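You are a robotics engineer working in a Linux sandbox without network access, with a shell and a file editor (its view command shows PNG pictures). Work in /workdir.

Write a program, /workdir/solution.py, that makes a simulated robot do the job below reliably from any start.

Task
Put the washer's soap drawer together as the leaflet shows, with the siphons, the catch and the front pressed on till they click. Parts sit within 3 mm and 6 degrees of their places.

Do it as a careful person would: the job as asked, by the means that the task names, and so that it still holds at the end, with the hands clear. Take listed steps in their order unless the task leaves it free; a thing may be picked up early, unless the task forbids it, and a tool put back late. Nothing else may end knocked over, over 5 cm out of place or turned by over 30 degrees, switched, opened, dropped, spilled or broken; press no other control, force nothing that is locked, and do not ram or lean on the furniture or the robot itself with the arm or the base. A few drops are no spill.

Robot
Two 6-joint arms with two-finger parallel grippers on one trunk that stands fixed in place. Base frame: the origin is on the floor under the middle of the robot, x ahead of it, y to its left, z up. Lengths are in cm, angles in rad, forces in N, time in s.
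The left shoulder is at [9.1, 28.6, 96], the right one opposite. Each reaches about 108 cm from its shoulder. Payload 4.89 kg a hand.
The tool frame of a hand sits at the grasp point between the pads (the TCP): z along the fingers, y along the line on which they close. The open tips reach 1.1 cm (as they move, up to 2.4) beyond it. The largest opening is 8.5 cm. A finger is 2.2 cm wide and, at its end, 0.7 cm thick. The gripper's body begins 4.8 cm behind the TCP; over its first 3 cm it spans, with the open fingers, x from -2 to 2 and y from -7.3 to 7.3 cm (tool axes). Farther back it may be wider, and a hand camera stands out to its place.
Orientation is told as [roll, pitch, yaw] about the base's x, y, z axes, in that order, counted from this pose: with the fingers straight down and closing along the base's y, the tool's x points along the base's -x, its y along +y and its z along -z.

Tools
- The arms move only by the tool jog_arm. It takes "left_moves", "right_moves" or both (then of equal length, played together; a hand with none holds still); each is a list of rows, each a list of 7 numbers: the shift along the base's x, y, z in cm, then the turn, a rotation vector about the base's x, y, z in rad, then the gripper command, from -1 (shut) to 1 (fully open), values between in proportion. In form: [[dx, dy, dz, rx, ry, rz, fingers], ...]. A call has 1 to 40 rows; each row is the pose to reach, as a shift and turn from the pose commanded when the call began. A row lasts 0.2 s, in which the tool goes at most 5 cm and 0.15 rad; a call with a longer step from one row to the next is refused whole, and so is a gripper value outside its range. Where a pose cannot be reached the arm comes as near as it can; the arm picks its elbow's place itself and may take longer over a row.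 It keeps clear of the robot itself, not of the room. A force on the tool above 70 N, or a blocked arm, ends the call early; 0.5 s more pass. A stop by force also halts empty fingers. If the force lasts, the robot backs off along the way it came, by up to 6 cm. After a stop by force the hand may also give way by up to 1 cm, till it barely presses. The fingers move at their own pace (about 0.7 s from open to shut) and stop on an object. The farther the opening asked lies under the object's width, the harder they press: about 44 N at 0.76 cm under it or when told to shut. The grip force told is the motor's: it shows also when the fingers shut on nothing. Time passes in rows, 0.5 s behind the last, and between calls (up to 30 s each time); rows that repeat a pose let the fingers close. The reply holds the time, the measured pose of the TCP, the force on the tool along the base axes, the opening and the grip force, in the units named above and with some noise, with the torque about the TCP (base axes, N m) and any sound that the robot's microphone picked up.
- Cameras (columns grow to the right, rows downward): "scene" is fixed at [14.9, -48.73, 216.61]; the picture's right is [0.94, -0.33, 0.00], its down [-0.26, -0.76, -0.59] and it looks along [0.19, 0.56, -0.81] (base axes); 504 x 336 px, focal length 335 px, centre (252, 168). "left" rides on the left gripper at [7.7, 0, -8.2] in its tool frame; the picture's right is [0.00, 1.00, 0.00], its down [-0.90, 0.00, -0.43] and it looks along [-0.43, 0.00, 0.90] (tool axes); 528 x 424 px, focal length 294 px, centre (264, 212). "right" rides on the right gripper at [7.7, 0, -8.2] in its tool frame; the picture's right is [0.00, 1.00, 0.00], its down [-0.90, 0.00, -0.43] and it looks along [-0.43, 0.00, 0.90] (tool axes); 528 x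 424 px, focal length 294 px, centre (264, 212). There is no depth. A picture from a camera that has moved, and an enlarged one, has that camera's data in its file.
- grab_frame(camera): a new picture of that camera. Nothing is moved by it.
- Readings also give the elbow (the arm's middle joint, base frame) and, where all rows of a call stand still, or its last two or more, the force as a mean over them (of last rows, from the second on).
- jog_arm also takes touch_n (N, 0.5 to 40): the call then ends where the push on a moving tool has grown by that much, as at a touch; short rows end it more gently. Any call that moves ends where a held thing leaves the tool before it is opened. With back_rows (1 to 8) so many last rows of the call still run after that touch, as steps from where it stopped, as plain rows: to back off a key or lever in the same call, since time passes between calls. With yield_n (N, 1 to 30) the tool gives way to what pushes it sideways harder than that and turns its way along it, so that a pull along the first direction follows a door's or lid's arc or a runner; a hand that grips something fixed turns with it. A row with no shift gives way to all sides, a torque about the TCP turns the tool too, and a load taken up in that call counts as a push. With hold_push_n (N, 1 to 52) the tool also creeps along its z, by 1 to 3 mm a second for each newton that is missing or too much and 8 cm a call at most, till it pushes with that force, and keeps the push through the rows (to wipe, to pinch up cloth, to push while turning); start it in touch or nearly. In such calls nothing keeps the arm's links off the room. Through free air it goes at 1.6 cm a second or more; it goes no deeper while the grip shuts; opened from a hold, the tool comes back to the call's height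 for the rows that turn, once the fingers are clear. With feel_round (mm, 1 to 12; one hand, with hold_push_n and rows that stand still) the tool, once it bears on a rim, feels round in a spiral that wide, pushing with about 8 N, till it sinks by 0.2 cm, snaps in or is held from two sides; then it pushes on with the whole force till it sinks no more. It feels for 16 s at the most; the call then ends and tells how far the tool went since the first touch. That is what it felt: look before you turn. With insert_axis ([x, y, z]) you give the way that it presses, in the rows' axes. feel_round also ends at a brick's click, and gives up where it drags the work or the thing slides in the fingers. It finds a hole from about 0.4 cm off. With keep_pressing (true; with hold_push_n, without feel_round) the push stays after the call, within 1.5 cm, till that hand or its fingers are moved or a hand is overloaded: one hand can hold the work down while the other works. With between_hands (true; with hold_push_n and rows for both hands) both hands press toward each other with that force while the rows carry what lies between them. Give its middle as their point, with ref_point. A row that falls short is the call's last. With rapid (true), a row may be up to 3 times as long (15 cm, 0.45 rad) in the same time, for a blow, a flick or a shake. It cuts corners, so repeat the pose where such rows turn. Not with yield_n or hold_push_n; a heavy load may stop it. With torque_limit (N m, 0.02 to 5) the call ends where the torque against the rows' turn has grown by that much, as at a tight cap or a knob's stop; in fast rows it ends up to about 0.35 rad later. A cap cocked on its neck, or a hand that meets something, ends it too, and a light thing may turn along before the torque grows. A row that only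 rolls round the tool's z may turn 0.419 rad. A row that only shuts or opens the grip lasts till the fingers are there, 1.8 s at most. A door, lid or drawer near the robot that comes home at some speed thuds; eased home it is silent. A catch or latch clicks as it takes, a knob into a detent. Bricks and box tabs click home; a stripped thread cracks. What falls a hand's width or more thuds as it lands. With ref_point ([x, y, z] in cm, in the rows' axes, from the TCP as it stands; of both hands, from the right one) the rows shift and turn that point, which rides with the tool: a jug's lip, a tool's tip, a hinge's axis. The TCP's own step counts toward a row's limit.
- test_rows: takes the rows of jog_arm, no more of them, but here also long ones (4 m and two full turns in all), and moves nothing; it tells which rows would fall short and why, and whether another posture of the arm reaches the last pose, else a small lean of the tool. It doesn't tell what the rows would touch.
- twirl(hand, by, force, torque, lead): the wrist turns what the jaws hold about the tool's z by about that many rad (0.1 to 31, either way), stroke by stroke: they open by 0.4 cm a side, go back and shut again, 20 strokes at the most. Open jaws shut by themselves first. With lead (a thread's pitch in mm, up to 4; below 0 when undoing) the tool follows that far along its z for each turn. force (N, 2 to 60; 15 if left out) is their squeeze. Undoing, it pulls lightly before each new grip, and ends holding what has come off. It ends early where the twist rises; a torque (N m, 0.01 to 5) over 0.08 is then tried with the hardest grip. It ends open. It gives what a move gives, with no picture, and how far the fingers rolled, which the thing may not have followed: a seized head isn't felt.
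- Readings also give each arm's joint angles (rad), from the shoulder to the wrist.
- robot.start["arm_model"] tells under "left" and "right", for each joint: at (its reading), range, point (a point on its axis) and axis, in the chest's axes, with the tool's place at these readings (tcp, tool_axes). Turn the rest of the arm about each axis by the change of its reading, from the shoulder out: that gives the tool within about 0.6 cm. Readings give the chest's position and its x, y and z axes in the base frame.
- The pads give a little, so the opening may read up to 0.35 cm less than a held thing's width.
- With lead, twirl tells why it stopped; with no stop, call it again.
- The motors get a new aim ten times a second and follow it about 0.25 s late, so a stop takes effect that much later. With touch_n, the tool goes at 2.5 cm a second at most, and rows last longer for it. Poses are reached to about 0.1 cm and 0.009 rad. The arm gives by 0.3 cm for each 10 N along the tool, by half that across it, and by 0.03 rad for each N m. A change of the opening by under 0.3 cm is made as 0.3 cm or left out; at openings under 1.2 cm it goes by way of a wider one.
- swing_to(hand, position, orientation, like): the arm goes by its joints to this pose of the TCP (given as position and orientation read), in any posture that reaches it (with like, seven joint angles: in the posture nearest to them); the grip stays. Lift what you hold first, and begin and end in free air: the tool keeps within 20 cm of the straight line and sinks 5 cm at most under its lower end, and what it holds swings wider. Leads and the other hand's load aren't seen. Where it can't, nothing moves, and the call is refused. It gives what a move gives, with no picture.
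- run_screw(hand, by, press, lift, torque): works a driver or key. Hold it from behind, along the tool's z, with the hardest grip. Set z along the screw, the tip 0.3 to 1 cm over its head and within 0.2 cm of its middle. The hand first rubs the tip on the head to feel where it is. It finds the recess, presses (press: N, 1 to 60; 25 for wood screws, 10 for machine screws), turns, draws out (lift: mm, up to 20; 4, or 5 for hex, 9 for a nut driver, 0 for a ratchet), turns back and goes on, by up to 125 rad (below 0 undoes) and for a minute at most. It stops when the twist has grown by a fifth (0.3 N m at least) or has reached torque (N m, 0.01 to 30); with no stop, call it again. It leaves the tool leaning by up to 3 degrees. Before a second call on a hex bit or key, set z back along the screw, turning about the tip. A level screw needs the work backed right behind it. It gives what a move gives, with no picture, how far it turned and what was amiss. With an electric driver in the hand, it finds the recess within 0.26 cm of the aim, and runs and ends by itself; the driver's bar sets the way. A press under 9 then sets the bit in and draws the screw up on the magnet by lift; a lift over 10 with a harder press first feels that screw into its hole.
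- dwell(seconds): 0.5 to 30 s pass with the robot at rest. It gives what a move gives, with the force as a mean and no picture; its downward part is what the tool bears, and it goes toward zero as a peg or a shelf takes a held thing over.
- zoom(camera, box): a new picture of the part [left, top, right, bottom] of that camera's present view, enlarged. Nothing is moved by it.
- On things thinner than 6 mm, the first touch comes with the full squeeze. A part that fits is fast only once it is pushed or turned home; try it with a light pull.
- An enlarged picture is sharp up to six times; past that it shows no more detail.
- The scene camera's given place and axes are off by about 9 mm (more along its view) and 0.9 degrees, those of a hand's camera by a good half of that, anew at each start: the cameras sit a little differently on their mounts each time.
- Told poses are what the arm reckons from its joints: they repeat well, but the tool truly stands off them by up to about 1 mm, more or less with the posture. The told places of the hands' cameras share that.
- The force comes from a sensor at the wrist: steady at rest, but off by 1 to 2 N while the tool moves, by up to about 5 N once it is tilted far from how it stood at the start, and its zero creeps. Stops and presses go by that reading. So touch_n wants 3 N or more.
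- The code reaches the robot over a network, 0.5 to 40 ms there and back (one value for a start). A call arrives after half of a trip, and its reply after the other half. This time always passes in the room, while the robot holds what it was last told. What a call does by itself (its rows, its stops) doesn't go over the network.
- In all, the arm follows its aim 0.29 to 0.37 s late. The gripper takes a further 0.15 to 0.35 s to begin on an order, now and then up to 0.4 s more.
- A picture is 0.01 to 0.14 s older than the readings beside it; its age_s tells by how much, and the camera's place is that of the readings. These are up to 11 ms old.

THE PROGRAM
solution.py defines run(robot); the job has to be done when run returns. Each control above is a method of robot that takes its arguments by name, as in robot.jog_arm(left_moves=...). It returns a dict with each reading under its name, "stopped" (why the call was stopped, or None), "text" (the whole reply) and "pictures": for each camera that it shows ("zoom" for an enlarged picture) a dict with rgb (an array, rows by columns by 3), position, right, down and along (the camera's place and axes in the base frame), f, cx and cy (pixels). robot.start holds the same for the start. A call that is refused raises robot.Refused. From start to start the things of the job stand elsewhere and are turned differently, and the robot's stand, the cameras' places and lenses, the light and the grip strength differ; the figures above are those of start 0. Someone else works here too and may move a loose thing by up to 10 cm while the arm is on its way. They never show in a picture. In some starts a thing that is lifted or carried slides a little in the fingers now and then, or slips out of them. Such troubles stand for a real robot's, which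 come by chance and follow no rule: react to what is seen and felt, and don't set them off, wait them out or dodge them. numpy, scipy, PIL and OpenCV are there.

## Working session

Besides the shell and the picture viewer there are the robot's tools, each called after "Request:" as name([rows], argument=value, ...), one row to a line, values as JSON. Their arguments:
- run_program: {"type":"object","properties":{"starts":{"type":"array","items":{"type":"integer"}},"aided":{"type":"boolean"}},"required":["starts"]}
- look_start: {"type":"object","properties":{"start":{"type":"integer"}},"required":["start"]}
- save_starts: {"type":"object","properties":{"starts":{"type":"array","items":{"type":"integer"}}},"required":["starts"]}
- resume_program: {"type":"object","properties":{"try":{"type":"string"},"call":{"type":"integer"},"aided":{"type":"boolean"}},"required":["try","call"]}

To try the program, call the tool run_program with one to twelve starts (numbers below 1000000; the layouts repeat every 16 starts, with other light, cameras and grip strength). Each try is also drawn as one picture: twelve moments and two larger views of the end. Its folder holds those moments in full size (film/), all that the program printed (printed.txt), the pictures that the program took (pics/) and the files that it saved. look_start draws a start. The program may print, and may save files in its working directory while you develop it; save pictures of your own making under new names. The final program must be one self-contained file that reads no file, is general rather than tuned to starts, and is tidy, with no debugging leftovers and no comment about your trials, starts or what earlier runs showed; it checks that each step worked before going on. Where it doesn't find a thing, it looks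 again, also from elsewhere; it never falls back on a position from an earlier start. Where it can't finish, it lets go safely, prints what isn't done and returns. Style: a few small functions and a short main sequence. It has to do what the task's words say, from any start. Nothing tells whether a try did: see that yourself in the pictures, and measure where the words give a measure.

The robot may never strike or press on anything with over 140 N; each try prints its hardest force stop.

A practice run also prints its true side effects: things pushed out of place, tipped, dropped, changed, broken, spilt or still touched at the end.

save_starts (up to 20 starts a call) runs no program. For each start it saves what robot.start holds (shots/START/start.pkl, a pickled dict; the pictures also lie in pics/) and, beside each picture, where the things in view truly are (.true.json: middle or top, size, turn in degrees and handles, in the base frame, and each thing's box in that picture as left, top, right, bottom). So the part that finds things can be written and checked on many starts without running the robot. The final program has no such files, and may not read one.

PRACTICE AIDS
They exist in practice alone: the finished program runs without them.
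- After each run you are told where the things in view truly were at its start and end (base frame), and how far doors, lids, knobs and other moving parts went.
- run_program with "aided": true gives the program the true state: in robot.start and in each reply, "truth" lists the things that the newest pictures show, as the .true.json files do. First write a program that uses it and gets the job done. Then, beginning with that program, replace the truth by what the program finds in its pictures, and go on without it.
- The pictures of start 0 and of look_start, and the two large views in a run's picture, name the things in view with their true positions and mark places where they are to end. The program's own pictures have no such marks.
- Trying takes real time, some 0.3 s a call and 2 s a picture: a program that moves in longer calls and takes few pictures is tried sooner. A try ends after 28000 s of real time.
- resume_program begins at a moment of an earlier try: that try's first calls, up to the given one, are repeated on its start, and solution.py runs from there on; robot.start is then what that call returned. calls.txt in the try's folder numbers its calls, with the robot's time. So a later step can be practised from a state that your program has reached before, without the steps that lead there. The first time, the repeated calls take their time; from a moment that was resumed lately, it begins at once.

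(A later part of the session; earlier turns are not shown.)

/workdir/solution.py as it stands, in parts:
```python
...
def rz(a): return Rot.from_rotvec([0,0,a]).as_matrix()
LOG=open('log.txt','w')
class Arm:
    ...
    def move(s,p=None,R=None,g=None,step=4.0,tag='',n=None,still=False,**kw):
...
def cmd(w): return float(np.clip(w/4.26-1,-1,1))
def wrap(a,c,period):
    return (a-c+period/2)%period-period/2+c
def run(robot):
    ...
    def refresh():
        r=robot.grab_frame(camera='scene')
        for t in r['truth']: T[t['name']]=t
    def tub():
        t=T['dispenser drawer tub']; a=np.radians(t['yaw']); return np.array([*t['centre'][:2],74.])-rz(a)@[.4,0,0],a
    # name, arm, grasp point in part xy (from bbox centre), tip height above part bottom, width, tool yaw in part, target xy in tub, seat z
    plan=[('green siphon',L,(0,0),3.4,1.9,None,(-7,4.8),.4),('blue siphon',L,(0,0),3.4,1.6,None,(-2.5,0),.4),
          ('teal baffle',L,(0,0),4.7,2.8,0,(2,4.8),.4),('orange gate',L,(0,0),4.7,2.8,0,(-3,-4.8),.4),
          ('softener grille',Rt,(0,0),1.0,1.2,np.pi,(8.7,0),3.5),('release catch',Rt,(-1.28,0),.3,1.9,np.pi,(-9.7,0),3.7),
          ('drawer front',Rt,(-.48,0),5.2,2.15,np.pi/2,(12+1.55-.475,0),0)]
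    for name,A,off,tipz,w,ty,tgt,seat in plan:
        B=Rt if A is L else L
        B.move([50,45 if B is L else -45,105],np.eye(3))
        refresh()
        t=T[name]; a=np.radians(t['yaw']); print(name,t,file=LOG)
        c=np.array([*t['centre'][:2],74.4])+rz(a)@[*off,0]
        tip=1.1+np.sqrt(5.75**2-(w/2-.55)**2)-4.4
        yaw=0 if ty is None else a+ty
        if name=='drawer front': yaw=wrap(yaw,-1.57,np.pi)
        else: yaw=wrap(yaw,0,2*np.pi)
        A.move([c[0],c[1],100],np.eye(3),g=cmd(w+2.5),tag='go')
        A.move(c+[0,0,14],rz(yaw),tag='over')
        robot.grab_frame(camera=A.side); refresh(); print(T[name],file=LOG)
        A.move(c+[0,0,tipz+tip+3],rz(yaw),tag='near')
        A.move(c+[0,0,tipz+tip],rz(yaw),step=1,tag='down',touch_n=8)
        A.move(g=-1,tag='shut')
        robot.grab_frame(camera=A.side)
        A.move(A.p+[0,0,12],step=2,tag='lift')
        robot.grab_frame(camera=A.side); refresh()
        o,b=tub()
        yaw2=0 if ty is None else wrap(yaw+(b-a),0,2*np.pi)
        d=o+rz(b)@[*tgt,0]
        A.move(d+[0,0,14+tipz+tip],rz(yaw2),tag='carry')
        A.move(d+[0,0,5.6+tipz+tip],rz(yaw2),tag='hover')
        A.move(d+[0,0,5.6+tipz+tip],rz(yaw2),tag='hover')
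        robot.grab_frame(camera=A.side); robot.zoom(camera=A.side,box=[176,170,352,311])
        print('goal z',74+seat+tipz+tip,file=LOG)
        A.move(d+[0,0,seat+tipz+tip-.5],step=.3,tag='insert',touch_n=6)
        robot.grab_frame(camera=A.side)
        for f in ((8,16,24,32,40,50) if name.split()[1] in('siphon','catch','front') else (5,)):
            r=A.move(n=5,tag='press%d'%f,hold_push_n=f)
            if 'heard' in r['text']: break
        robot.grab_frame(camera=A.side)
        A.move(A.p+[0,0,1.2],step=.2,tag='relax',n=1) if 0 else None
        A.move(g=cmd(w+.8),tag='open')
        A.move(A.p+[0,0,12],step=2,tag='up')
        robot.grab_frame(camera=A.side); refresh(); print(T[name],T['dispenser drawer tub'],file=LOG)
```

Request:
run_program(starts=[3,4,10,12,13,6], aided=true)

```text
start 3: the program ran to its end; ended at 212 s after 189 calls; force stops 0; side effects: none; picture: runs/010_start3/film.png
truly, at the start (base frame, cm): dispenser drawer tub middle [76.4, 0.1, 76.5], turned -71.0 degrees; orange gate middle [74.0, 41.6, 77.3], turned -65.0 degrees; teal baffle middle [78.1, 32.5, 77.3], turned -65.0 degrees; softener grille middle [70.2, -23.9, 75.7], turned -89.0 degrees; blue siphon middle [63.5, 36.8, 77.1], turned -65.0 degrees; green siphon middle [67.7, 27.7, 77.1], turned -65.0 degrees; release catch middle [70.4, -34.2, 75.2], turned -89.0 degrees; drawer front middle [80.3, -28.7, 77.8], turned -179.0 degrees; siphon tray middle [70.6, 34.6, 74.9], turned -65.0 degrees; drawer front tray middle [75.3, -28.8, 74.7], turned -89.0 degrees
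truly, at the end (base frame, cm): dispenser drawer tub middle [76.5, 0.1, 76.5], turned -71.0 degrees; orange gate middle [70.9, 1.7, 77.3], turned -71.0 degrees; teal baffle middle [81.6, 0.2, 77.3], turned -71.0 degrees; softener grille middle [79.2, -7.7, 78.9], turned -71.0 degrees; blue siphon middle [75.6, 2.9, 77.1], turned -65.0 degrees; green siphon middle [78.6, 8.7, 77.1], turned -65.0 degrees; release catch middle [73.6, 8.5, 78.6], turned -71.0 degrees; drawer front middle [80.9, -12.4, 77.4], turned -71.0 degrees; drawer front tray middle [75.3, -28.8, 74.7], turned -89.0 degrees; drawer leaflet middle [103.7, 5.5, 87.3], turned -100.0 degrees; siphon tray middle [70.6, 34.6, 74.9], turned -65.0 degrees

start 4: the program ran to its end; ended at 205 s after 190 calls; force stops 0; side effects: none; picture: runs/010_start4/film.png
truly, at the start (base frame, cm): dispenser drawer tub middle [74.1, -8.4, 76.5], turned -87.0 degrees; orange gate middle [73.5, 25.7, 77.3], turned -77.0 degrees; teal baffle middle [75.7, 15.9, 77.3], turned -77.0 degrees; softener grille middle [64.3, -42.3, 75.7], turned -97.0 degrees; blue siphon middle [62.3, 23.1, 77.1], turned -77.0 degrees; green siphon middle [64.5, 13.4, 77.1], turned -77.0 degrees; release catch middle [63.0, -52.5, 75.2], turned -97.0 degrees; drawer front middle [73.6, -48.5, 77.8], turned 173.0 degrees; drawer front tray middle [68.7, -47.9, 74.7], turned -97.0 degrees; siphon tray middle [68.7, 19.5, 74.9], turned -77.0 degrees
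truly, at the end (base frame, cm): dispenser drawer tub middle [74.1, -8.4, 76.5], turned -87.0 degrees; orange gate middle [69.1, -5.3, 77.3], turned -88.0 degrees; teal baffle middle [78.9, -9.7, 77.3], turned -87.0 degrees; softener grille middle [74.6, -16.7, 78.9], turned -87.0 degrees; blue siphon middle [74.0, -5.5, 77.1], turned -78.0 degrees; green siphon middle [78.5, -0.8, 77.1], turned -78.0 degrees; release catch middle [73.7, 0.4, 78.7], turned -87.0 degrees; drawer front middle [74.8, -21.6, 77.4], turned -87.0 degrees; drawer leaflet middle [100.9, -12.9, 87.3], turned -104.0 degrees; drawer front tray middle [68.7, -47.9, 74.7], turned -97.0 degrees; siphon tray middle [68.7, 19.5, 74.9], turned -77.0 degrees

start 10: the program ran to its end; ended at 219 s after 197 calls; force stops 0; side effects: none; picture: runs/010_start10/film.png
truly, at the start (base frame, cm): dispenser drawer tub middle [74.0, 1.6, 76.5], turned -103.0 degrees; orange gate middle [73.0, 40.3, 77.3], turned -116.0 degrees; teal baffle middle [68.6, 31.3, 77.3], turned -116.0 degrees; softener grille middle [64.7, -23.3, 75.7], turned -99.0 degrees; blue siphon middle [62.7, 45.4, 77.1], turned -116.0 degrees; green siphon middle [58.2, 36.4, 77.1], turned -116.0 degrees; release catch middle [63.0, -33.4, 75.2], turned -99.0 degrees; drawer front middle [73.7, -29.8, 77.8], turned 171.0 degrees; siphon tray middle [65.4, 38.5, 74.9], turned -116.0 degrees; drawer front tray middle [68.8, -29.0, 74.7], turned -99.0 degrees
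truly, at the end (base frame, cm): dispenser drawer tub middle [74.1, 1.6, 76.5], turned -103.0 degrees; orange gate middle [70.2, 6.0, 77.3], turned -103.0 degrees; teal baffle middle [78.4, -1.0, 77.3], turned -103.0 degrees; softener grille middle [72.2, -6.4, 78.9], turned -103.0 degrees; blue siphon middle [74.8, 4.5, 77.1], turned -117.0 degrees; green siphon middle [80.5, 7.8, 77.1], turned -123.0 degrees; release catch middle [76.1, 10.2, 78.6], turned -103.0 degrees; drawer front middle [71.1, -11.3, 77.5], turned -103.0 degrees; drawer front tray middle [68.8, -29.0, 74.7], turned -99.0 degrees; drawer leaflet middle [100.7, 1.0, 87.3], turned -79.0 degrees; siphon tray middle [65.4, 38.5, 74.9], turned -116.0 degrees

start 12: the program ran to its end; ended at 210 s after 193 calls; force stops 0; side effects: none; picture: runs/010_start12/film.png
truly, at the start (base frame, cm): dispenser drawer tub middle [75.2, -6.8, 76.5], turned -101.0 degrees; orange gate middle [80.8, 34.2, 77.3], turned -100.0 degrees; teal baffle middle [79.0, 24.3, 77.3], turned -100.0 degrees; softener grille middle [68.6, -37.5, 75.7], turned -73.0 degrees; blue siphon middle [69.4, 36.2, 77.1], turned -100.0 degrees; green siphon middle [67.7, 26.4, 77.1], turned -100.0 degrees; release catch middle [71.6, -47.3, 75.2], turned -73.0 degrees; drawer front middle [79.6, -39.4, 77.8], turned -163.0 degrees; drawer front tray middle [74.9, -40.8, 74.7], turned -73.0 degrees; siphon tray middle [74.0, 30.3, 74.9], turned -100.0 degrees
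truly, at the end (base frame, cm): dispenser drawer tub middle [74.8, -6.7, 76.5], turned -102.0 degrees; orange gate middle [70.9, -2.4, 77.3], turned -102.0 degrees; teal baffle middle [79.3, -9.3, 77.3], turned -102.0 degrees; softener grille middle [73.2, -14.9, 78.9], turned -102.0 degrees; blue siphon middle [75.4, -3.9, 77.1], turned -101.0 degrees; green siphon middle [81.0, -0.5, 77.1], turned -101.0 degrees; release catch middle [76.6, 1.9, 78.6], turned -102.0 degrees; drawer front middle [72.6, -19.8, 80.4], turned -101.0 degrees; drawer front tray middle [74.9, -40.8, 74.7], turned -73.0 degrees; drawer leaflet middle [106.9, -4.8, 87.3], turned -96.0 degrees; siphon tray middle [74.0, 30.3, 74.9], turned -100.0 degrees

start 13: the program ran to its end; ended at 212 s after 194 calls; force stops 0; side effects: none; picture: runs/010_start13/film.png
truly, at the start (base frame, cm): dispenser drawer tub middle [73.5, 4.0, 76.5], turned -109.0 degrees; orange gate middle [77.4, 43.7, 77.3], turned -107.0 degrees; teal baffle middle [74.4, 34.1, 77.3], turned -107.0 degrees; softener grille middle [65.1, -22.6, 75.7], turned -94.0 degrees; blue siphon middle [66.4, 47.1, 77.1], turned -107.0 degrees; green siphon middle [63.5, 37.5, 77.1], turned -107.0 degrees; release catch middle [64.4, -32.9, 75.2], turned -94.0 degrees; drawer front middle [74.7, -28.3, 77.8], turned 176.0 degrees; siphon tray middle [70.2, 40.7, 74.9], turned -107.0 degrees; drawer front tray middle [69.8, -27.9, 74.7], turned -94.0 degrees
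truly, at the end (base frame, cm): dispenser drawer tub middle [73.5, 4.1, 76.5], turned -110.0 degrees; orange gate middle [70.2, 8.8, 77.3], turned -110.0 degrees; teal baffle middle [77.5, 1.0, 77.3], turned -110.0 degrees; softener grille middle [70.7, -3.8, 78.9], turned -110.0 degrees; blue siphon middle [74.5, 6.8, 77.1], turned -107.0 degrees; green siphon middle [80.5, 9.4, 77.1], turned -107.0 degrees; release catch middle [76.5, 12.4, 78.6], turned -110.0 degrees; drawer front middle [68.1, -13.8, 75.6], turned -98.0 degrees; drawer front tray middle [69.8, -27.9, 74.7], turned -94.0 degrees; drawer leaflet middle [98.2, 0.6, 87.3], turned -89.0 degrees; siphon tray middle [70.2, 40.7, 74.9], turned -107.0 degrees

start 6: the program ran to its end; ended at 220 s after 196 calls; force stops 0; side effects: none; picture: runs/010_start6/film.png
truly, at the start (base frame, cm): dispenser drawer tub middle [77.8, 1.0, 76.5], turned -106.0 degrees; orange gate middle [81.6, 39.0, 77.3], turned -123.0 degrees; teal baffle middle [76.1, 30.6, 77.3], turned -123.0 degrees; softener grille middle [70.3, -22.5, 75.7], turned -98.0 degrees; blue siphon middle [72.0, 45.3, 77.1], turned -123.0 degrees; green siphon middle [66.5, 36.9, 77.1], turned -123.0 degrees; release catch middle [68.9, -32.7, 75.2], turned -98.0 degrees; drawer front middle [79.5, -28.8, 77.8], turned 172.0 degrees; siphon tray middle [73.8, 38.1, 74.9], turned -123.0 degrees; drawer front tray middle [74.6, -28.1, 74.7], turned -98.0 degrees
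truly, at the end (base frame, cm): dispenser drawer tub middle [78.0, 0.9, 76.5], turned -106.0 degrees; orange gate middle [74.3, 5.5, 77.3], turned -106.0 degrees; teal baffle middle [82.2, -2.0, 77.3], turned -106.0 degrees; softener grille middle [75.7, -7.1, 78.9], turned -106.0 degrees; blue siphon middle [78.8, 3.7, 77.1], turned -123.0 degrees; green siphon middle [84.6, 6.7, 77.1], turned -123.0 degrees; release catch middle [76.3, -31.0, 75.2], turned -99.0 degrees; drawer front middle [73.1, -15.5, 75.6], turned -97.0 degrees; drawer front tray middle [74.6, -28.2, 74.7], turned -98.0 degrees; drawer leaflet middle [104.8, 1.5, 87.3], turned -82.0 degrees; siphon tray middle [73.8, 38.1, 74.9], turned -123.0 degrees
```

```bash
cd /workdir; for s in 3 4 10 12 13 6; do echo "== $s"; grep -E "heard|insert" runs/010_start$s/log.txt | sed -E 's/T \[[^]]*\]//; s/stopped in row ([0-9]+).{0,60}/ROW\1 /' | cut -c1-150 | grep -E "heard" ; done; echo; grep -E "stopped|heard" runs/010_start*/log.txt | grep -v -E "insert|press" | cut -c1-330
```

```text
== 3
l press24 25.7 [78.53  8.62 80.26] F [-5.1, 2.4, 21.7]  w 1.89 44.3  ['heard: snap'] {'heard': 'snap'}
l press32 58.8 [75.43  2.84 80.25] F [-8.7, 4.2, 31.5]  w 1.61 43.5  ['heard: snap'] {'heard': 'snap'}
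r press16 175.9 [73.26  9.65 80.5 ] F [-0.7, 0.3, 14.9]  w 1.89 44.3  ['heard: snap'] {'heard': 'snap'}
r press16 208.6 [ 80.7  -11.93  81.61] F [-3.7, -2.4, 14.2]  w 2.17 43.6  ['heard: snap'] {'heard': 'snap'}
== 4
l press32 27.8 [78.52 -0.8  80.17] F [-8.4, 3.9, 31.9]  w 1.88 48.5  ['heard: snap'] {'heard': 'snap'}
l press24 57.9 [74.06 -5.62 80.24] F [-5.6, 3.0, 23.4]  w 1.56 48.8  ['heard: snap'] {'heard': 'snap'}
r press24 169.8 [73.56  1.58 80.49] F [-4.9, -2.7, 20.9]  w 1.88 49.1  ['heard: snap'] {'heard': 'snap'}
r open 171.4 [73.59  1.59 80.6 ] F [0.3, 0.1, 3.3]  w 2.68 0.0  ['heard: pop'] {'heard': 'pop'}
r press16 200.6 [ 74.77 -21.06  81.59] F [-3.1, -1.3, 15.3]  w 2.12 48.8  ['heard: snap'] {'heard': 'snap'}
== 10
l press40 29.3 [80.36  7.7  80.38] F [-11.1, 4.7, 39.7]  w 1.87 44.0  ['heard: snap'] {'heard': 'snap'}
l press32 62.8 [74.82  4.4  80.2 ] F [-7.9, 3.5, 31.8]  w 1.61 44.2  ['heard: snap'] {'heard': 'snap'}
r press32 180.9 [76.45 11.46 80.53] F [-6.8, -5.2, 31.8]  w 1.87 44.0  ['heard: snap'] {'heard': 'snap'}
== 12
l press32 28.4 [81.36 -0.45 80.28] F [-8.0, 3.5, 32.0]  w 1.89 40.8  ['heard: snap'] {'heard': 'snap'}
l press24 57.8 [75.85 -3.97 80.26] F [-4.8, 3.3, 23.2]  w 1.55 40.7  ['heard: snap'] {'heard': 'snap'}
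r press16 170.9 [77.23  3.09 80.55] F [-4.1, -2.6, 16.8]  w 1.89 41.1  ['heard: snap'] {'heard': 'snap'}
== 13
l press32 26.9 [80.51  9.43 80.26] F [-7.8, 5.4, 32.7]  w 1.88 47.3  ['heard: snap'] {'heard': 'snap'}
l press24 56.7 [74.54  6.76 80.29] F [-6.1, 2.4, 21.2]  w 1.6 46.8  ['heard: snap'] {'heard': 'snap'}
r press24 173.1 [76.97 13.52 80.58] F [-5.2, -3.0, 22.8]  w 1.88 46.5  ['heard: snap'] {'heard': 'snap'}
== 6
l press24 25.9 [84.46  6.74 80.24] F [-6.4, 2.0, 21.9]  w 1.84 42.9  ['heard: snap'] {'heard': 'snap'}
l press24 56.4 [78.73  3.79 80.27] F [-5.4, 3.0, 24.0]  w 1.56 42.5  ['heard: snap'] {'heard': 'snap'}

runs/010_start4/log.txt:r open 171.4 [73.59  1.59 80.6 ] F [0.3, 0.1, 3.3] T [-0.04, 0.05, 0.01] w 2.68 0.0  ['heard: pop'] {'heard': 'pop'}
```

```bash
cd /workdir; for s in 12 13 6; do echo "== $s"; tail -22 runs/010_start$s/log.txt | grep -E "^r [a-z]|^\{|^drawer" | sed -E 's/T \[[^]]*\]//; s/stopped in row ([0-9]+).{0,60}/ROW\1 /; s/.size[^]]*\]//' | cut -c1-170 ; done; grep -A8 "^release catch" runs/010_start6/log.txt | cut -c1-170
```

```text
== 12
drawer front {'name': 'drawer front', 'centre': [79.6, -39.4, 77.8], , 'yaw': -163.0, 'tilt': 0, 'foot_top_z': [74.4, 81.2]}
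r go 179.4 [ 80.07 -39.3   99.99] F [0.3, 0.1, -0.4]  w 4.64 0.1  [] {}
r over 182.0 [ 80.05 -39.22  88.42] F [0.6, -0.1, -0.2]  w 4.64 0.1  [] {}
{'name': 'drawer front', 'centre': [79.6, -39.4, 77.8], , 'yaw': -163.0, 'tilt': 0, 'foot_top_z': [74.4, 81.2]}
r near 182.9 [ 80.02 -39.2   85.04] F [0.0, 0.0, -0.2]  w 4.64 0.2  [] {}
r down 184.7 [ 80.08 -39.27  82.04] F [0.1, 0.1, -0.2]  w 4.64 0.0  [] {}
r shut 186.8 [ 80.08 -39.27  82.05] F [-0.1, 0.0, -0.2]  w 2.12 41.2  [] {}
r lift 188.6 [ 80.1  -39.28  94.  ] F [0.0, -0.2, -1.5]  w 2.12 41.0  [] {}
r carry 191.1 [ 72.86 -19.34  95.63] F [0.0, 0.3, -1.1]  w 2.12 41.1  [] {}
r hover 192.3 [ 72.9  -19.34  87.21] F [0.1, -0.2, -1.3]  w 2.12 41.4  [] {}
r hover 193.2 [ 72.89 -19.36  87.26] F [0.0, 0.1, -1.1]  w 2.12 40.9  [] {}
r insert 194.8 [ 72.87 -19.33  86.59] F [0.6, -0.1, -0.4]  w 2.12 39.8 ROW5 
r press8 196.4 [ 72.91 -19.35  86.56] F [0.7, -1.2, 7.4]  w 2.12 40.5  [] {}
r press16 198.0 [ 72.98 -19.38  86.5 ] F [2.2, -1.7, 15.0]  w 2.12 41.1  [] {}
r press24 199.7 [ 73.18 -19.44  86.13] F [6.3, -2.8, 18.5]  w 2.12 41.4  [] {}
r press32 201.3 [ 72.84 -19.35  84.48] F [-6.0, -2.0, 28.2]  w 2.16 40.9  [] {}
r press40 203.0 [ 72.83 -19.35  84.47] F [-8.2, -2.8, 38.8]  w 2.16 40.4  [] {}
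r press50 204.6 [ 72.9  -19.32  84.2 ] F [-9.5, -3.3, 43.4]  w 2.12 40.9  [] {}
r open 207.8 [ 72.97 -19.36  84.18] F [0.1, -0.2, -0.2]  w 2.96 0.0  [] {}
r up 209.6 [ 72.85 -19.34  94.  ] F [0.2, -0.1, -0.9]  w 2.96 0.0  [] {}
{'name': 'drawer front', 'centre': [72.6, -19.8, 80.4], , 'yaw': -101.0, 'tilt': 7, 'foot_top_z': [76.0, 84.7]} {'name': 'dispenser drawer tub', 'centre': [74.8, -6.7, 76
== 13
drawer front {'name': 'drawer front', 'centre': [74.7, -28.3, 77.8], , 'yaw': 176.0, 'tilt': 0, 'foot_top_z': [74.4, 81.2]}
r go 181.7 [ 75.19 -28.31 100.01] F [-0.6, 0.3, 0.2]  w 4.63 0.1  [] {}
r over 184.9 [ 75.16 -28.32  88.31] F [-0.3, -0.4, 0.1]  w 4.63 0.0  [] {}
{'name': 'drawer front', 'centre': [74.7, -28.3, 77.8], , 'yaw': 176.0, 'tilt': 0, 'foot_top_z': [74.4, 81.2]}
r near 185.8 [ 75.21 -28.29  85.02] F [-0.2, 0.3, 0.2]  w 4.63 0.1  [] {}
r down 187.7 [ 75.22 -28.37  82.03] F [-0.5, -0.1, 0.0]  w 4.63 0.1  [] {}
r shut 189.8 [ 75.21 -28.34  82.03] F [-0.1, -0.1, -0.3]  w 2.11 46.4  [] {}
r lift 191.6 [ 75.18 -28.34  94.07] F [-0.3, 0.2, -1.3]  w 2.11 46.4  [] {}
r carry 194.3 [69.15 -7.81 95.65] F [0.0, 0.2, -1.2]  w 2.11 46.8  [] {}
r hover 195.6 [69.22 -7.83 87.24] F [0.0, 0.5, -0.7]  w 2.11 46.9  [] {}
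r hover 196.4 [69.14 -7.81 87.19] F [0.0, 0.2, -0.9]  w 2.11 46.6  [] {}
r insert 197.9 [69.12 -7.79 86.64] F [-0.2, 0.3, 0.8]  w 2.11 46.6 ROW5 
r press8 199.6 [69.11 -7.79 86.64] F [-1.2, -0.9, 6.7]  w 2.11 46.7  [] {}
r press16 201.3 [69.11 -7.79 86.63] F [-3.3, -1.6, 14.6]  w 2.11 46.7  [] {}
r press24 202.9 [69.11 -7.8  86.63] F [-5.5, -2.6, 23.5]  w 2.11 46.6  [] {}
r press32 204.6 [69.12 -7.8  86.63] F [-7.1, -3.3, 31.3]  w 2.11 46.3  [] {}
r press40 206.2 [69.12 -7.79 86.63] F [-9.3, -4.1, 39.3]  w 2.11 47.1  [] {}
r press50 207.9 [69.13 -7.78 86.59] F [-12.1, -5.2, 48.6]  w 2.11 46.6  [] {}
r open 210.1 [69.24 -7.79 86.57] F [-0.3, 0.0, 0.6]  w 2.95 0.1  [] {}
r up 211.9 [69.08 -7.81 96.21] F [-0.2, 0.3, -0.7]  w 2.95 0.1  [] {}
{'name': 'drawer front', 'centre': [68.1, -13.8, 75.6], , 'yaw': -98.0, 'tilt': 81, 'foot_top_z': [73.5, 77.7]} {'name': 'dispenser drawer tub', 'centre': [73.5, 4.1, 76.
== 6
drawer front {'name': 'drawer front', 'centre': [79.5, -28.8, 77.8], , 'yaw': 172.0, 'tilt': 0, 'foot_top_z': [74.4, 81.2]}
r go 188.9 [ 79.99 -28.87 100.05] F [-0.1, 0.1, -0.5]  w 4.68 0.0  [] {}
r over 192.3 [ 79.98 -28.84  88.37] F [-0.2, -0.1, 0.4]  w 4.68 0.1  [] {}
{'name': 'drawer front', 'centre': [79.5, -28.8, 77.8], , 'yaw': 172.0, 'tilt': 0, 'foot_top_z': [74.4, 81.2]}
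r near 193.3 [ 80.02 -28.89  85.02] F [-0.3, -0.3, 0.0]  w 4.68 0.0  [] {}
r down 195.2 [ 79.92 -28.87  82.06] F [-0.6, -0.2, 0.3]  w 4.68 0.0  [] {}
r shut 196.7 [ 79.92 -28.87  82.07] F [-0.4, -0.1, -0.1]  w 2.16 42.2  [] {}
r lift 198.6 [ 79.93 -28.88  94.01] F [-0.1, -0.4, -1.1]  w 2.16 43.5  [] {}
r carry 201.7 [ 74.52 -11.34  95.69] F [-0.1, -0.4, -0.9]  w 2.16 43.0  [] {}
r hover 203.0 [ 74.5  -11.43  87.21] F [-0.5, -0.3, -1.7]  w 2.16 43.0  [] {}
r hover 203.8 [ 74.52 -11.32  87.19] F [-0.1, -0.3, -1.1]  w 2.16 42.5  [] {}
r insert 205.4 [ 74.55 -11.35  86.65] F [-0.4, 0.2, 0.9]  w 2.16 43.0 ROW5 
r press8 207.1 [ 74.55 -11.36  86.65] F [0.5, -1.2, 9.3]  w 2.16 42.8  [] {}
r press16 208.8 [ 74.55 -11.35  86.65] F [-3.5, -0.8, 13.2]  w 2.16 42.1  [] {}
r press24 210.4 [ 74.56 -11.35  86.64] F [-5.2, -2.3, 22.9]  w 2.11 42.4  [] {}
r press32 212.1 [ 74.55 -11.36  86.64] F [-4.8, -3.2, 31.1]  w 2.11 43.1  [] {}
r press40 213.8 [ 74.55 -11.37  86.64] F [-7.1, -4.2, 38.7]  w 2.11 42.6  [] {}
r press50 215.4 [ 74.57 -11.34  86.53] F [-10.4, -5.1, 47.8]  w 2.11 42.8  [] {}
r open 217.6 [ 74.67 -11.36  86.54] F [-0.2, 0.0, -0.2]  w 2.95 0.4  [] {}
r up 219.5 [ 74.51 -11.38  96.05] F [0.1, -0.5, -0.7]  w 2.95 0.0  [] {}
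{'name': 'drawer front', 'centre': [73.1, -15.5, 75.6], , 'yaw': -97.0, 'tilt': 72, 'foot_top_z': [73.1, 78.2]} {'name': 'dispenser drawer tub', 'centre': [78.0, 0.9, 76.
release catch {'name': 'release catch', 'centre': [68.9, -32.7, 75.2], 'size': [4.8, 1.9, 1.6], 'yaw': -98.0, 'tilt': 0, 'foot_top_z': [74.4, 76.0]}
r go 154.0 [ 69.16 -31.47 100.04] F [0.0, 0.3, -0.2] T [-0.04, -0.01, 0.02] w 4.37 0.0  [] {}
r over 156.9 [ 69.06 -31.44  88.36] F [-0.1, -0.1, 0.2] T [0.01, -0.03, 0.01] w 4.37 0.0  [] {}
{'name': 'release catch', 'centre': [68.9, -32.7, 75.2], 'size': [4.8, 1.9, 1.6], 'yaw': -98.0, 'tilt': 0, 'foot_top_z': [74.4, 76.0]}
r near 158.2 [ 69.05 -31.46  80.12] F [-0.7, -0.4, 0.2] T [0.07, -0.09, 0.02] w 4.37 0.2  [] {}
r down 160.1 [ 69.09 -31.4   77.18] F [0.1, -0.1, 0.7] T [0.02, 0.0, 0.02] w 4.37 0.0  [] {}
r shut 161.5 [ 69.09 -31.4   77.18] F [0.1, -0.4, 0.4] T [0.05, -0.01, 0.02] w 0.0 31.5  [] {}
r lift 163.4 [ 69.04 -31.39  89.22] F [0.1, -0.5, 0.5] T [0.07, 0.01, -0.02] w 0.0 31.6  [] {}
r carry 166.5 [80.36  9.66 90.59] F [0.3, 0.0, 0.0] T [0.0, 0.06, 0.01] w 0.0 31.3  ['right hand out of reach, approached as far as the arm can: row 11 (row 11: joint 3 a
```

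```bash
cd /workdir
python3 - <<'E'
s=open('/workdir/solution.py').read()
s=s.replace("(12+1.55-.475,0)","(12+1.55-.475+.1,0)")
s=s.replace("""        A.move(c+[0,0,tipz+tip+3],rz(yaw),tag='near')
""","""        def rel(tag,cam=None):
            r=robot.grab_frame(camera=cam or A.side)
            for q in r['truth']:
                T[q['name']]=q
            q=[q for q in r['truth'] if q['name']==name]
            if q: print('REL',name,tag,np.round(A.R.T@(np.array(q[0]['centre'])-A.p),1),q[0]['centre'],round(q[0]['yaw']-np.degrees(np.arctan2(A.R[1,0],A.R[0,0]))),q[0]['tilt'],'tub',T['dispenser drawer tub']['centre'],file=LOG)
            else: print('REL',name,tag,'unseen',file=LOG)
        rel('h14')
        for h in (12,10,8.5):
            A.move(c+[0,0,max(h,tipz+tip+3)],rz(yaw),tag='near'); rel('h%d'%h)
        t=T[name]; a=np.radians(t['yaw']); c=np.array([*t['centre'][:2],74.4])+rz(a)@[*off,0]
        yaw=0 if ty is None else a+ty
        yaw=wrap(yaw,-1.57,np.pi) if name=='drawer front' else wrap(yaw,0,2*np.pi)
        A.move(c+[0,0,max(8.5,tipz+tip+3)],rz(yaw),tag='near')
        A.move(c+[0,0,tipz+tip+3],rz(yaw),tag='near')
""")
s=s.replace("""        robot.grab_frame(camera=A.side)
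        A.move(A.p+[0,0,12],step=2,tag='lift')
        robot.grab_frame(camera=A.side); refresh()
""","""        rel('shut')
        A.move(A.p+[0,0,4],step=2,tag='lift'); rel('lift4')
        A.move(A.p+[0,0,8],step=2,tag='lift'); rel('lift12'); refresh()
""")
s=s.replace("""tag='carry')
""","""tag='carry'); rel('carry')
""")
s=s.replace("""        robot.grab_frame(camera=A.side); robot.zoom(camera=A.side,box=[176,170,352,311])
""","""        rel('hover'); robot.zoom(camera=A.side,box=[176,170,352,311])
        if A.r[A.side+'_grip_width']<.5:
            refresh(); print('LOST',T[name],file=LOG); A.move(A.p+[0,0,10]); continue
""")
s=s.replace("""touch_n=6)
        robot.grab_frame(camera=A.side)
""","""touch_n=6)
        rel('in')
""")
s+="""    Rt.move([50,-45,105],np.eye(3))
    o,b=tub(); w=o+rz(b)@[-11.85,-4.8,0]
    L.move(w+[0,0,20],rz(b+np.pi/2),g=cmd(3)); L.move(w+[0,0,5.7],rz(b+np.pi/2),touch_n=8,tag='wall'); L.move(g=-1,tag='wall'); L.move(L.p+[-12,0,0],step=1,tag='drag'); L.move(g=cmd(3),tag='wall'); L.move(L.p+[0,0,15]); robot.grab_frame(camera='left')
"""
open('/workdir/solution.py','w').write(s)
E
cp solution.py dev/quick.py
```

```text
(no output)
```

Request:
run_program(starts=[19,20,26,28,29,35,36,42,44,45,51,52], aided=true)

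```text
start 19: the program ran to its end; ended at 259 s after 276 calls; force stops 0; side effects: none; picture: runs/011_start19/film.png
truly, at the start (base frame, cm): dispenser drawer tub middle [76.4, 0.1, 76.5], turned -71.0 degrees; orange gate middle [74.0, 41.6, 77.3], turned -65.0 degrees; teal baffle middle [78.1, 32.5, 77.3], turned -65.0 degrees; softener grille middle [70.2, -23.9, 75.7], turned -89.0 degrees; blue siphon middle [63.5, 36.8, 77.1], turned -65.0 degrees; green siphon middle [67.7, 27.7, 77.1], turned -65.0 degrees; release catch middle [70.4, -34.2, 75.2], turned -89.0 degrees; drawer front middle [80.3, -28.7, 77.8], turned -179.0 degrees; siphon tray middle [70.6, 34.6, 74.9], turned -65.0 degrees; drawer front tray middle [75.3, -28.8, 74.7], turned -89.0 degrees
truly, at the end (base frame, cm): dispenser drawer tub middle [64.5, 0.1, 76.5], turned -70.0 degrees; orange gate middle [58.9, 1.7, 77.3], turned -70.0 degrees; teal baffle middle [69.6, 0.2, 77.3], turned -70.0 degrees; softener grille middle [67.3, -7.6, 78.9], turned -70.0 degrees; blue siphon middle [63.6, 2.9, 77.1], turned -65.0 degrees; green siphon middle [66.6, 8.7, 77.1], turned -65.0 degrees; release catch middle [61.6, 8.5, 78.6], turned -70.0 degrees; drawer front middle [68.9, -12.3, 77.4], turned -70.0 degrees; siphon tray middle [70.6, 34.6, 74.9], turned -65.0 degrees; drawer front tray middle [75.3, -28.8, 74.7], turned -89.0 degrees

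start 20: the program ran to its end; ended at 243 s after 275 calls; force stops 0; side effects: none; picture: runs/011_start20/film.png
truly, at the start (base frame, cm): dispenser drawer tub middle [74.1, -8.4, 76.5], turned -87.0 degrees; orange gate middle [73.5, 25.7, 77.3], turned -77.0 degrees; teal baffle middle [75.7, 15.9, 77.3], turned -77.0 degrees; softener grille middle [64.3, -42.3, 75.7], turned -97.0 degrees; blue siphon middle [62.3, 23.1, 77.1], turned -77.0 degrees; green siphon middle [64.5, 13.4, 77.1], turned -77.0 degrees; release catch middle [63.0, -52.5, 75.2], turned -97.0 degrees; drawer front middle [73.6, -48.5, 77.8], turned 173.0 degrees; siphon tray middle [68.7, 19.5, 74.9], turned -77.0 degrees; drawer front tray middle [68.7, -47.9, 74.7], turned -97.0 degrees
truly, at the end (base frame, cm): dispenser drawer tub middle [62.4, -8.2, 76.5], turned -86.0 degrees; orange gate middle [57.4, -5.2, 77.3], turned -86.0 degrees; teal baffle middle [67.3, -9.5, 77.3], turned -86.0 degrees; softener grille middle [63.0, -16.4, 78.9], turned -86.0 degrees; blue siphon middle [62.2, -5.3, 77.1], turned -77.0 degrees; green siphon middle [66.7, -0.5, 77.1], turned -77.0 degrees; release catch middle [61.8, 0.6, 78.6], turned -86.0 degrees; drawer front middle [63.3, -21.4, 77.4], turned -86.0 degrees; siphon tray middle [68.7, 19.5, 74.9], turned -77.0 degrees; drawer front tray middle [68.7, -47.9, 74.7], turned -97.0 degrees

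start 26: the program ran to its end; ended at 261 s after 271 calls; force stops 0; side effects: none; picture: runs/011_start26/film.png
truly, at the start (base frame, cm): dispenser drawer tub middle [74.0, 1.6, 76.5], turned -103.0 degrees; orange gate middle [73.0, 40.3, 77.3], turned -116.0 degrees; teal baffle middle [68.6, 31.3, 77.3], turned -116.0 degrees; softener grille middle [64.7, -23.3, 75.7], turned -99.0 degrees; blue siphon middle [62.7, 45.4, 77.1], turned -116.0 degrees; green siphon middle [58.2, 36.4, 77.1], turned -116.0 degrees; release catch middle [63.0, -33.4, 75.2], turned -99.0 degrees; drawer front middle [73.7, -29.8, 77.8], turned 171.0 degrees; siphon tray middle [65.4, 38.5, 74.9], turned -116.0 degrees; drawer front tray middle [68.8, -29.0, 74.7], turned -99.0 degrees; drawer leaflet middle [100.7, 1.0, 87.3], turned -79.0 degrees
truly, at the end (base frame, cm): dispenser drawer tub middle [62.4, 1.5, 76.5], turned -102.0 degrees; orange gate middle [58.5, 5.8, 77.3], turned -102.0 degrees; teal baffle middle [66.8, -1.1, 77.3], turned -102.0 degrees; softener grille middle [69.3, -26.9, 75.7], turned -100.0 degrees; blue siphon middle [63.0, 4.3, 77.1], turned -116.0 degrees; green siphon middle [68.7, 7.7, 77.1], turned -116.0 degrees; release catch middle [64.3, 10.1, 78.6], turned -102.0 degrees; drawer front middle [59.5, -11.4, 77.4], turned -103.0 degrees; siphon tray middle [65.4, 38.5, 74.9], turned -116.0 degrees; drawer front tray middle [68.8, -29.0, 74.7], turned -99.0 degrees; drawer leaflet middle [100.7, 1.0, 87.3], turned -79.0 degrees

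start 28: the program ran to its end; ended at 259 s after 274 calls; force stops 0; side effects: none; picture: runs/011_start28/film.png
truly, at the start (base frame, cm): dispenser drawer tub middle [75.2, -6.8, 76.5], turned -101.0 degrees; orange gate middle [80.8, 34.2, 77.3], turned -100.0 degrees; teal baffle middle [79.0, 24.3, 77.3], turned -100.0 degrees; softener grille middle [68.6, -37.5, 75.7], turned -73.0 degrees; blue siphon middle [69.4, 36.2, 77.1], turned -100.0 degrees; green siphon middle [67.7, 26.4, 77.1], turned -100.0 degrees; release catch middle [71.6, -47.3, 75.2], turned -73.0 degrees; drawer front middle [79.6, -39.4, 77.8], turned -163.0 degrees; siphon tray middle [74.0, 30.3, 74.9], turned -100.0 degrees; drawer front tray middle [74.9, -40.8, 74.7], turned -73.0 degrees
truly, at the end (base frame, cm): dispenser drawer tub middle [63.5, -6.9, 76.5], turned -101.0 degrees; orange gate middle [59.4, -2.7, 77.3], turned -101.0 degrees; teal baffle middle [67.9, -9.3, 77.3], turned -101.0 degrees; softener grille middle [62.0, -15.0, 78.9], turned -101.0 degrees; blue siphon middle [64.0, -4.0, 77.1], turned -100.0 degrees; green siphon middle [69.6, -0.5, 77.1], turned -100.0 degrees; release catch middle [65.1, 1.8, 78.7], turned -101.0 degrees; drawer front middle [61.0, -19.9, 77.4], turned -101.0 degrees; siphon tray middle [74.0, 30.3, 74.9], turned -100.0 degrees; drawer front tray middle [74.9, -40.8, 74.7], turned -73.0 degrees

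start 29: the program ran to its end; ended at 245 s after 270 calls; force stops 0; side effects: none; picture: runs/011_start29/film.png
truly, at the start (base frame, cm): dispenser drawer tub middle [73.5, 4.0, 76.5], turned -109.0 degrees; orange gate middle [77.4, 43.7, 77.3], turned -107.0 degrees; teal baffle middle [74.4, 34.1, 77.3], turned -107.0 degrees; softener grille middle [65.1, -22.6, 75.7], turned -94.0 degrees; blue siphon middle [66.4, 47.1, 77.1], turned -107.0 degrees; green siphon middle [63.5, 37.5, 77.1], turned -107.0 degrees; release catch middle [64.4, -32.9, 75.2], turned -94.0 degrees; drawer front middle [74.7, -28.3, 77.8], turned 176.0 degrees; siphon tray middle [70.2, 40.7, 74.9], turned -107.0 degrees; drawer front tray middle [69.8, -27.9, 74.7], turned -94.0 degrees
truly, at the end (base frame, cm): dispenser drawer tub middle [61.7, 3.8, 76.5], turned -109.0 degrees; orange gate middle [58.3, 8.5, 77.3], turned -109.0 degrees; teal baffle middle [65.7, 0.7, 77.3], turned -108.0 degrees; softener grille middle [59.1, -4.0, 78.9], turned -109.0 degrees; blue siphon middle [62.6, 6.6, 77.1], turned -107.0 degrees; green siphon middle [68.6, 9.3, 77.1], turned -106.0 degrees; release catch middle [64.5, 12.2, 78.6], turned -109.0 degrees; drawer front middle [74.9, -29.2, 77.8], turned 173.0 degrees; siphon tray middle [70.2, 40.7, 74.9], turned -107.0 degrees; drawer front tray middle [69.8, -27.9, 74.7], turned -94.0 degrees; drawer leaflet middle [98.2, 0.6, 87.3], turned -89.0 degrees

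start 35: the program ran to its end; ended at 263 s after 275 calls; force stops 0; side effects: none; picture: runs/011_start35/film.png
truly, at the start (base frame, cm): dispenser drawer tub middle [76.4, 0.1, 76.5], turned -71.0 degrees; orange gate middle [74.0, 41.6, 77.3], turned -65.0 degrees; teal baffle middle [78.1, 32.5, 77.3], turned -65.0 degrees; softener grille middle [70.2, -23.9, 75.7], turned -89.0 degrees; blue siphon middle [63.5, 36.8, 77.1], turned -65.0 degrees; green siphon middle [67.7, 27.7, 77.1], turned -65.0 degrees; release catch middle [70.4, -34.2, 75.2], turned -89.0 degrees; drawer front middle [80.3, -28.7, 77.8], turned -179.0 degrees; drawer front tray middle [75.3, -28.8, 74.7], turned -89.0 degrees; siphon tray middle [70.6, 34.6, 74.9], turned -65.0 degrees
truly, at the end (base frame, cm): dispenser drawer tub middle [65.0, -0.1, 76.5], turned -70.0 degrees; orange gate middle [59.4, 1.5, 77.3], turned -70.0 degrees; teal baffle middle [70.1, 0.0, 77.3], turned -70.0 degrees; softener grille middle [67.9, -7.8, 78.9], turned -70.0 degrees; blue siphon middle [64.1, 2.6, 77.1], turned -64.0 degrees; green siphon middle [67.1, 8.5, 77.1], turned -60.0 degrees; release catch middle [62.1, 8.2, 78.7], turned -70.0 degrees; drawer front middle [69.5, -12.5, 77.4], turned -70.0 degrees; siphon tray middle [70.6, 34.6, 74.9], turned -65.0 degrees; drawer front tray middle [75.3, -28.8, 74.7], turned -89.0 degrees

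start 36: the program ran to its end; ended at 256 s after 275 calls; force stops 0; side effects: none; picture: runs/011_start36/film.png
truly, at the start (base frame, cm): dispenser drawer tub middle [74.1, -8.4, 76.5], turned -87.0 degrees; orange gate middle [73.5, 25.7, 77.3], turned -77.0 degrees; teal baffle middle [75.7, 15.9, 77.3], turned -77.0 degrees; softener grille middle [64.3, -42.3, 75.7], turned -97.0 degrees; blue siphon middle [62.3, 23.1, 77.1], turned -77.0 degrees; green siphon middle [64.5, 13.4, 77.1], turned -77.0 degrees; release catch middle [63.0, -52.5, 75.2], turned -97.0 degrees; drawer front middle [73.6, -48.5, 77.8], turned 173.0 degrees; drawer front tray middle [68.7, -47.9, 74.7], turned -97.0 degrees; siphon tray middle [68.7, 19.5, 74.9], turned -77.0 degrees
truly, at the end (base frame, cm): dispenser drawer tub middle [62.4, -8.4, 76.5], turned -87.0 degrees; orange gate middle [57.4, -5.4, 77.3], turned -87.0 degrees; teal baffle middle [67.3, -9.8, 77.3], turned -86.0 degrees; softener grille middle [62.9, -16.7, 78.9], turned -87.0 degrees; blue siphon middle [62.2, -5.5, 77.1], turned -77.0 degrees; green siphon middle [66.7, -0.8, 77.1], turned -77.0 degrees; release catch middle [61.8, 0.4, 78.6], turned -87.0 degrees; drawer front middle [63.2, -21.6, 77.4], turned -87.0 degrees; siphon tray middle [68.7, 19.5, 74.9], turned -77.0 degrees; drawer front tray middle [68.7, -47.9, 74.7], turned -97.0 degrees

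start 42: the program ran to its end; ended at 261 s after 280 calls; force stops 0; side effects: none; picture: runs/011_start42/film.png
truly, at the start (base frame, cm): dispenser drawer tub middle [74.0, 1.6, 76.5], turned -103.0 degrees; orange gate middle [73.0, 40.3, 77.3], turned -116.0 degrees; teal baffle middle [68.6, 31.3, 77.3], turned -116.0 degrees; softener grille middle [64.7, -23.3, 75.7], turned -99.0 degrees; blue siphon middle [62.7, 45.4, 77.1], turned -116.0 degrees; green siphon middle [58.2, 36.4, 77.1], turned -116.0 degrees; release catch middle [63.0, -33.4, 75.2], turned -99.0 degrees; drawer front middle [73.7, -29.8, 77.8], turned 171.0 degrees; siphon tray middle [65.4, 38.5, 74.9], turned -116.0 degrees; drawer front tray middle [68.8, -29.0, 74.7], turned -99.0 degrees
truly, at the end (base frame, cm): dispenser drawer tub middle [62.3, 1.7, 76.5], turned -102.0 degrees; orange gate middle [58.4, 6.0, 77.3], turned -102.0 degrees; teal baffle middle [66.7, -0.9, 77.3], turned -102.0 degrees; softener grille middle [60.6, -6.3, 78.9], turned -102.0 degrees; blue siphon middle [63.0, 4.6, 77.1], turned -124.0 degrees; green siphon middle [68.6, 7.9, 77.1], turned -116.0 degrees; release catch middle [64.2, 10.3, 78.6], turned -102.0 degrees; drawer front middle [59.8, -11.5, 80.4], turned -103.0 degrees; siphon tray middle [65.4, 38.5, 74.9], turned -116.0 degrees; drawer front tray middle [68.8, -29.0, 74.7], turned -99.0 degrees; drawer leaflet middle [100.7, 1.0, 87.3], turned -79.0 degrees

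start 44: the program ran to its end; ended at 233 s after 266 calls; force stops 0; side effects: none; picture: runs/011_start44/film.png
truly, at the start (base frame, cm): dispenser drawer tub middle [75.2, -6.8, 76.5], turned -101.0 degrees; orange gate middle [80.8, 34.2, 77.3], turned -100.0 degrees; teal baffle middle [79.0, 24.3, 77.3], turned -100.0 degrees; softener grille middle [68.6, -37.5, 75.7], turned -73.0 degrees; blue siphon middle [69.4, 36.2, 77.1], turned -100.0 degrees; green siphon middle [67.7, 26.4, 77.1], turned -100.0 degrees; release catch middle [71.6, -47.3, 75.2], turned -73.0 degrees; drawer front middle [79.6, -39.4, 77.8], turned -163.0 degrees; drawer front tray middle [74.9, -40.8, 74.7], turned -73.0 degrees; siphon tray middle [74.0, 30.3, 74.9], turned -100.0 degrees
truly, at the end (base frame, cm): dispenser drawer tub middle [63.5, -6.6, 76.5], turned -101.0 degrees; orange gate middle [59.5, -2.4, 77.3], turned -100.0 degrees; teal baffle middle [67.9, -9.1, 77.3], turned -100.0 degrees; softener grille middle [62.0, -14.7, 78.9], turned -101.0 degrees; blue siphon middle [64.0, -3.7, 77.1], turned -100.0 degrees; green siphon middle [69.6, -0.2, 77.1], turned -101.0 degrees; release catch middle [65.1, 2.1, 78.6], turned -101.0 degrees; drawer front middle [66.4, -43.8, 76.5], turned 17.0 degrees; siphon tray middle [74.0, 30.3, 74.9], turned -100.0 degrees; drawer front tray middle [74.8, -40.8, 74.7], turned -73.0 degrees

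start 45: the program ran to its end; ended at 263 s after 280 calls; force stops 0; side effects: none; picture: runs/011_start45/film.png
truly, at the start (base frame, cm): dispenser drawer tub middle [73.5, 4.0, 76.5], turned -109.0 degrees; orange gate middle [77.4, 43.7, 77.3], turned -107.0 degrees; teal baffle middle [74.4, 34.1, 77.3], turned -107.0 degrees; softener grille middle [65.1, -22.6, 75.7], turned -94.0 degrees; blue siphon middle [66.4, 47.1, 77.1], turned -107.0 degrees; green siphon middle [63.5, 37.5, 77.1], turned -107.0 degrees; release catch middle [64.4, -32.9, 75.2], turned -94.0 degrees; drawer front middle [74.7, -28.3, 77.8], turned 176.0 degrees; siphon tray middle [70.2, 40.7, 74.9], turned -107.0 degrees; drawer front tray middle [69.8, -27.9, 74.7], turned -94.0 degrees
truly, at the end (base frame, cm): dispenser drawer tub middle [62.6, 3.9, 76.5], turned -108.0 degrees; orange gate middle [59.1, 8.6, 77.3], turned -108.0 degrees; teal baffle middle [66.7, 0.8, 77.3], turned -108.0 degrees; softener grille middle [60.0, -4.0, 78.9], turned -108.0 degrees; blue siphon middle [63.5, 6.6, 77.1], turned -106.0 degrees; green siphon middle [69.5, 9.4, 77.1], turned -106.0 degrees; release catch middle [65.4, 12.2, 78.6], turned -108.0 degrees; drawer front middle [57.1, -8.4, 80.2], turned -108.0 degrees; siphon tray middle [70.2, 40.7, 74.9], turned -107.0 degrees; drawer front tray middle [69.8, -27.9, 74.7], turned -94.0 degrees; drawer leaflet middle [98.2, 0.6, 87.3], turned -89.0 degrees

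start 51: the program ran to its end; ended at 256 s after 276 calls; force stops 0; side effects: none; picture: runs/011_start51/film.png
truly, at the start (base frame, cm): dispenser drawer tub middle [76.4, 0.1, 76.5], turned -71.0 degrees; orange gate middle [74.0, 41.6, 77.3], turned -65.0 degrees; teal baffle middle [78.1, 32.5, 77.3], turned -65.0 degrees; softener grille middle [70.2, -23.9, 75.7], turned -89.0 degrees; blue siphon middle [63.5, 36.8, 77.1], turned -65.0 degrees; green siphon middle [67.7, 27.7, 77.1], turned -65.0 degrees; release catch middle [70.4, -34.2, 75.2], turned -89.0 degrees; drawer front middle [80.3, -28.7, 77.8], turned -179.0 degrees; siphon tray middle [70.6, 34.6, 74.9], turned -65.0 degrees; drawer front tray middle [75.3, -28.8, 74.7], turned -89.0 degrees
truly, at the end (base frame, cm): dispenser drawer tub middle [64.5, -0.3, 76.5], turned -71.0 degrees; orange gate middle [58.9, 1.3, 77.3], turned -71.0 degrees; teal baffle middle [69.6, -0.2, 77.3], turned -70.0 degrees; softener grille middle [67.3, -8.0, 78.9], turned -71.0 degrees; blue siphon middle [63.6, 2.5, 77.1], turned -65.0 degrees; green siphon middle [66.6, 8.3, 77.1], turned -65.0 degrees; release catch middle [61.6, 8.1, 78.6], turned -71.0 degrees; drawer front middle [68.9, -12.7, 77.4], turned -70.0 degrees; siphon tray middle [70.6, 34.6, 74.9], turned -65.0 degrees; drawer front tray middle [75.3, -28.8, 74.7], turned -89.0 degrees

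start 52: the program ran to its end; ended at 266 s after 277 calls; force stops 0; side effects: none; picture: runs/011_start52/film.png
truly, at the start (base frame, cm): dispenser drawer tub middle [74.1, -8.4, 76.5], turned -87.0 degrees; orange gate middle [73.5, 25.7, 77.3], turned -77.0 degrees; teal baffle middle [75.7, 15.9, 77.3], turned -77.0 degrees; softener grille middle [64.3, -42.3, 75.7], turned -97.0 degrees; blue siphon middle [62.3, 23.1, 77.1], turned -77.0 degrees; green siphon middle [64.5, 13.4, 77.1], turned -77.0 degrees; release catch middle [63.0, -52.5, 75.2], turned -97.0 degrees; drawer front middle [73.6, -48.5, 77.8], turned 173.0 degrees; siphon tray middle [68.7, 19.5, 74.9], turned -77.0 degrees; drawer front tray middle [68.7, -47.9, 74.7], turned -97.0 degrees
truly, at the end (base frame, cm): dispenser drawer tub middle [62.2, -8.4, 76.5], turned -86.0 degrees; orange gate middle [57.2, -5.4, 77.3], turned -86.0 degrees; teal baffle middle [67.1, -9.7, 77.3], turned -85.0 degrees; softener grille middle [62.8, -16.6, 78.9], turned -86.0 degrees; blue siphon middle [62.0, -5.5, 77.1], turned -77.0 degrees; green siphon middle [66.5, -0.7, 77.1], turned -77.0 degrees; release catch middle [61.6, 0.4, 78.7], turned -87.0 degrees; drawer front middle [63.0, -21.6, 77.4], turned -86.0 degrees; siphon tray middle [68.7, 19.5, 74.9], turned -77.0 degrees; drawer front tray middle [68.7, -47.9, 74.7], turned -97.0 degrees
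```

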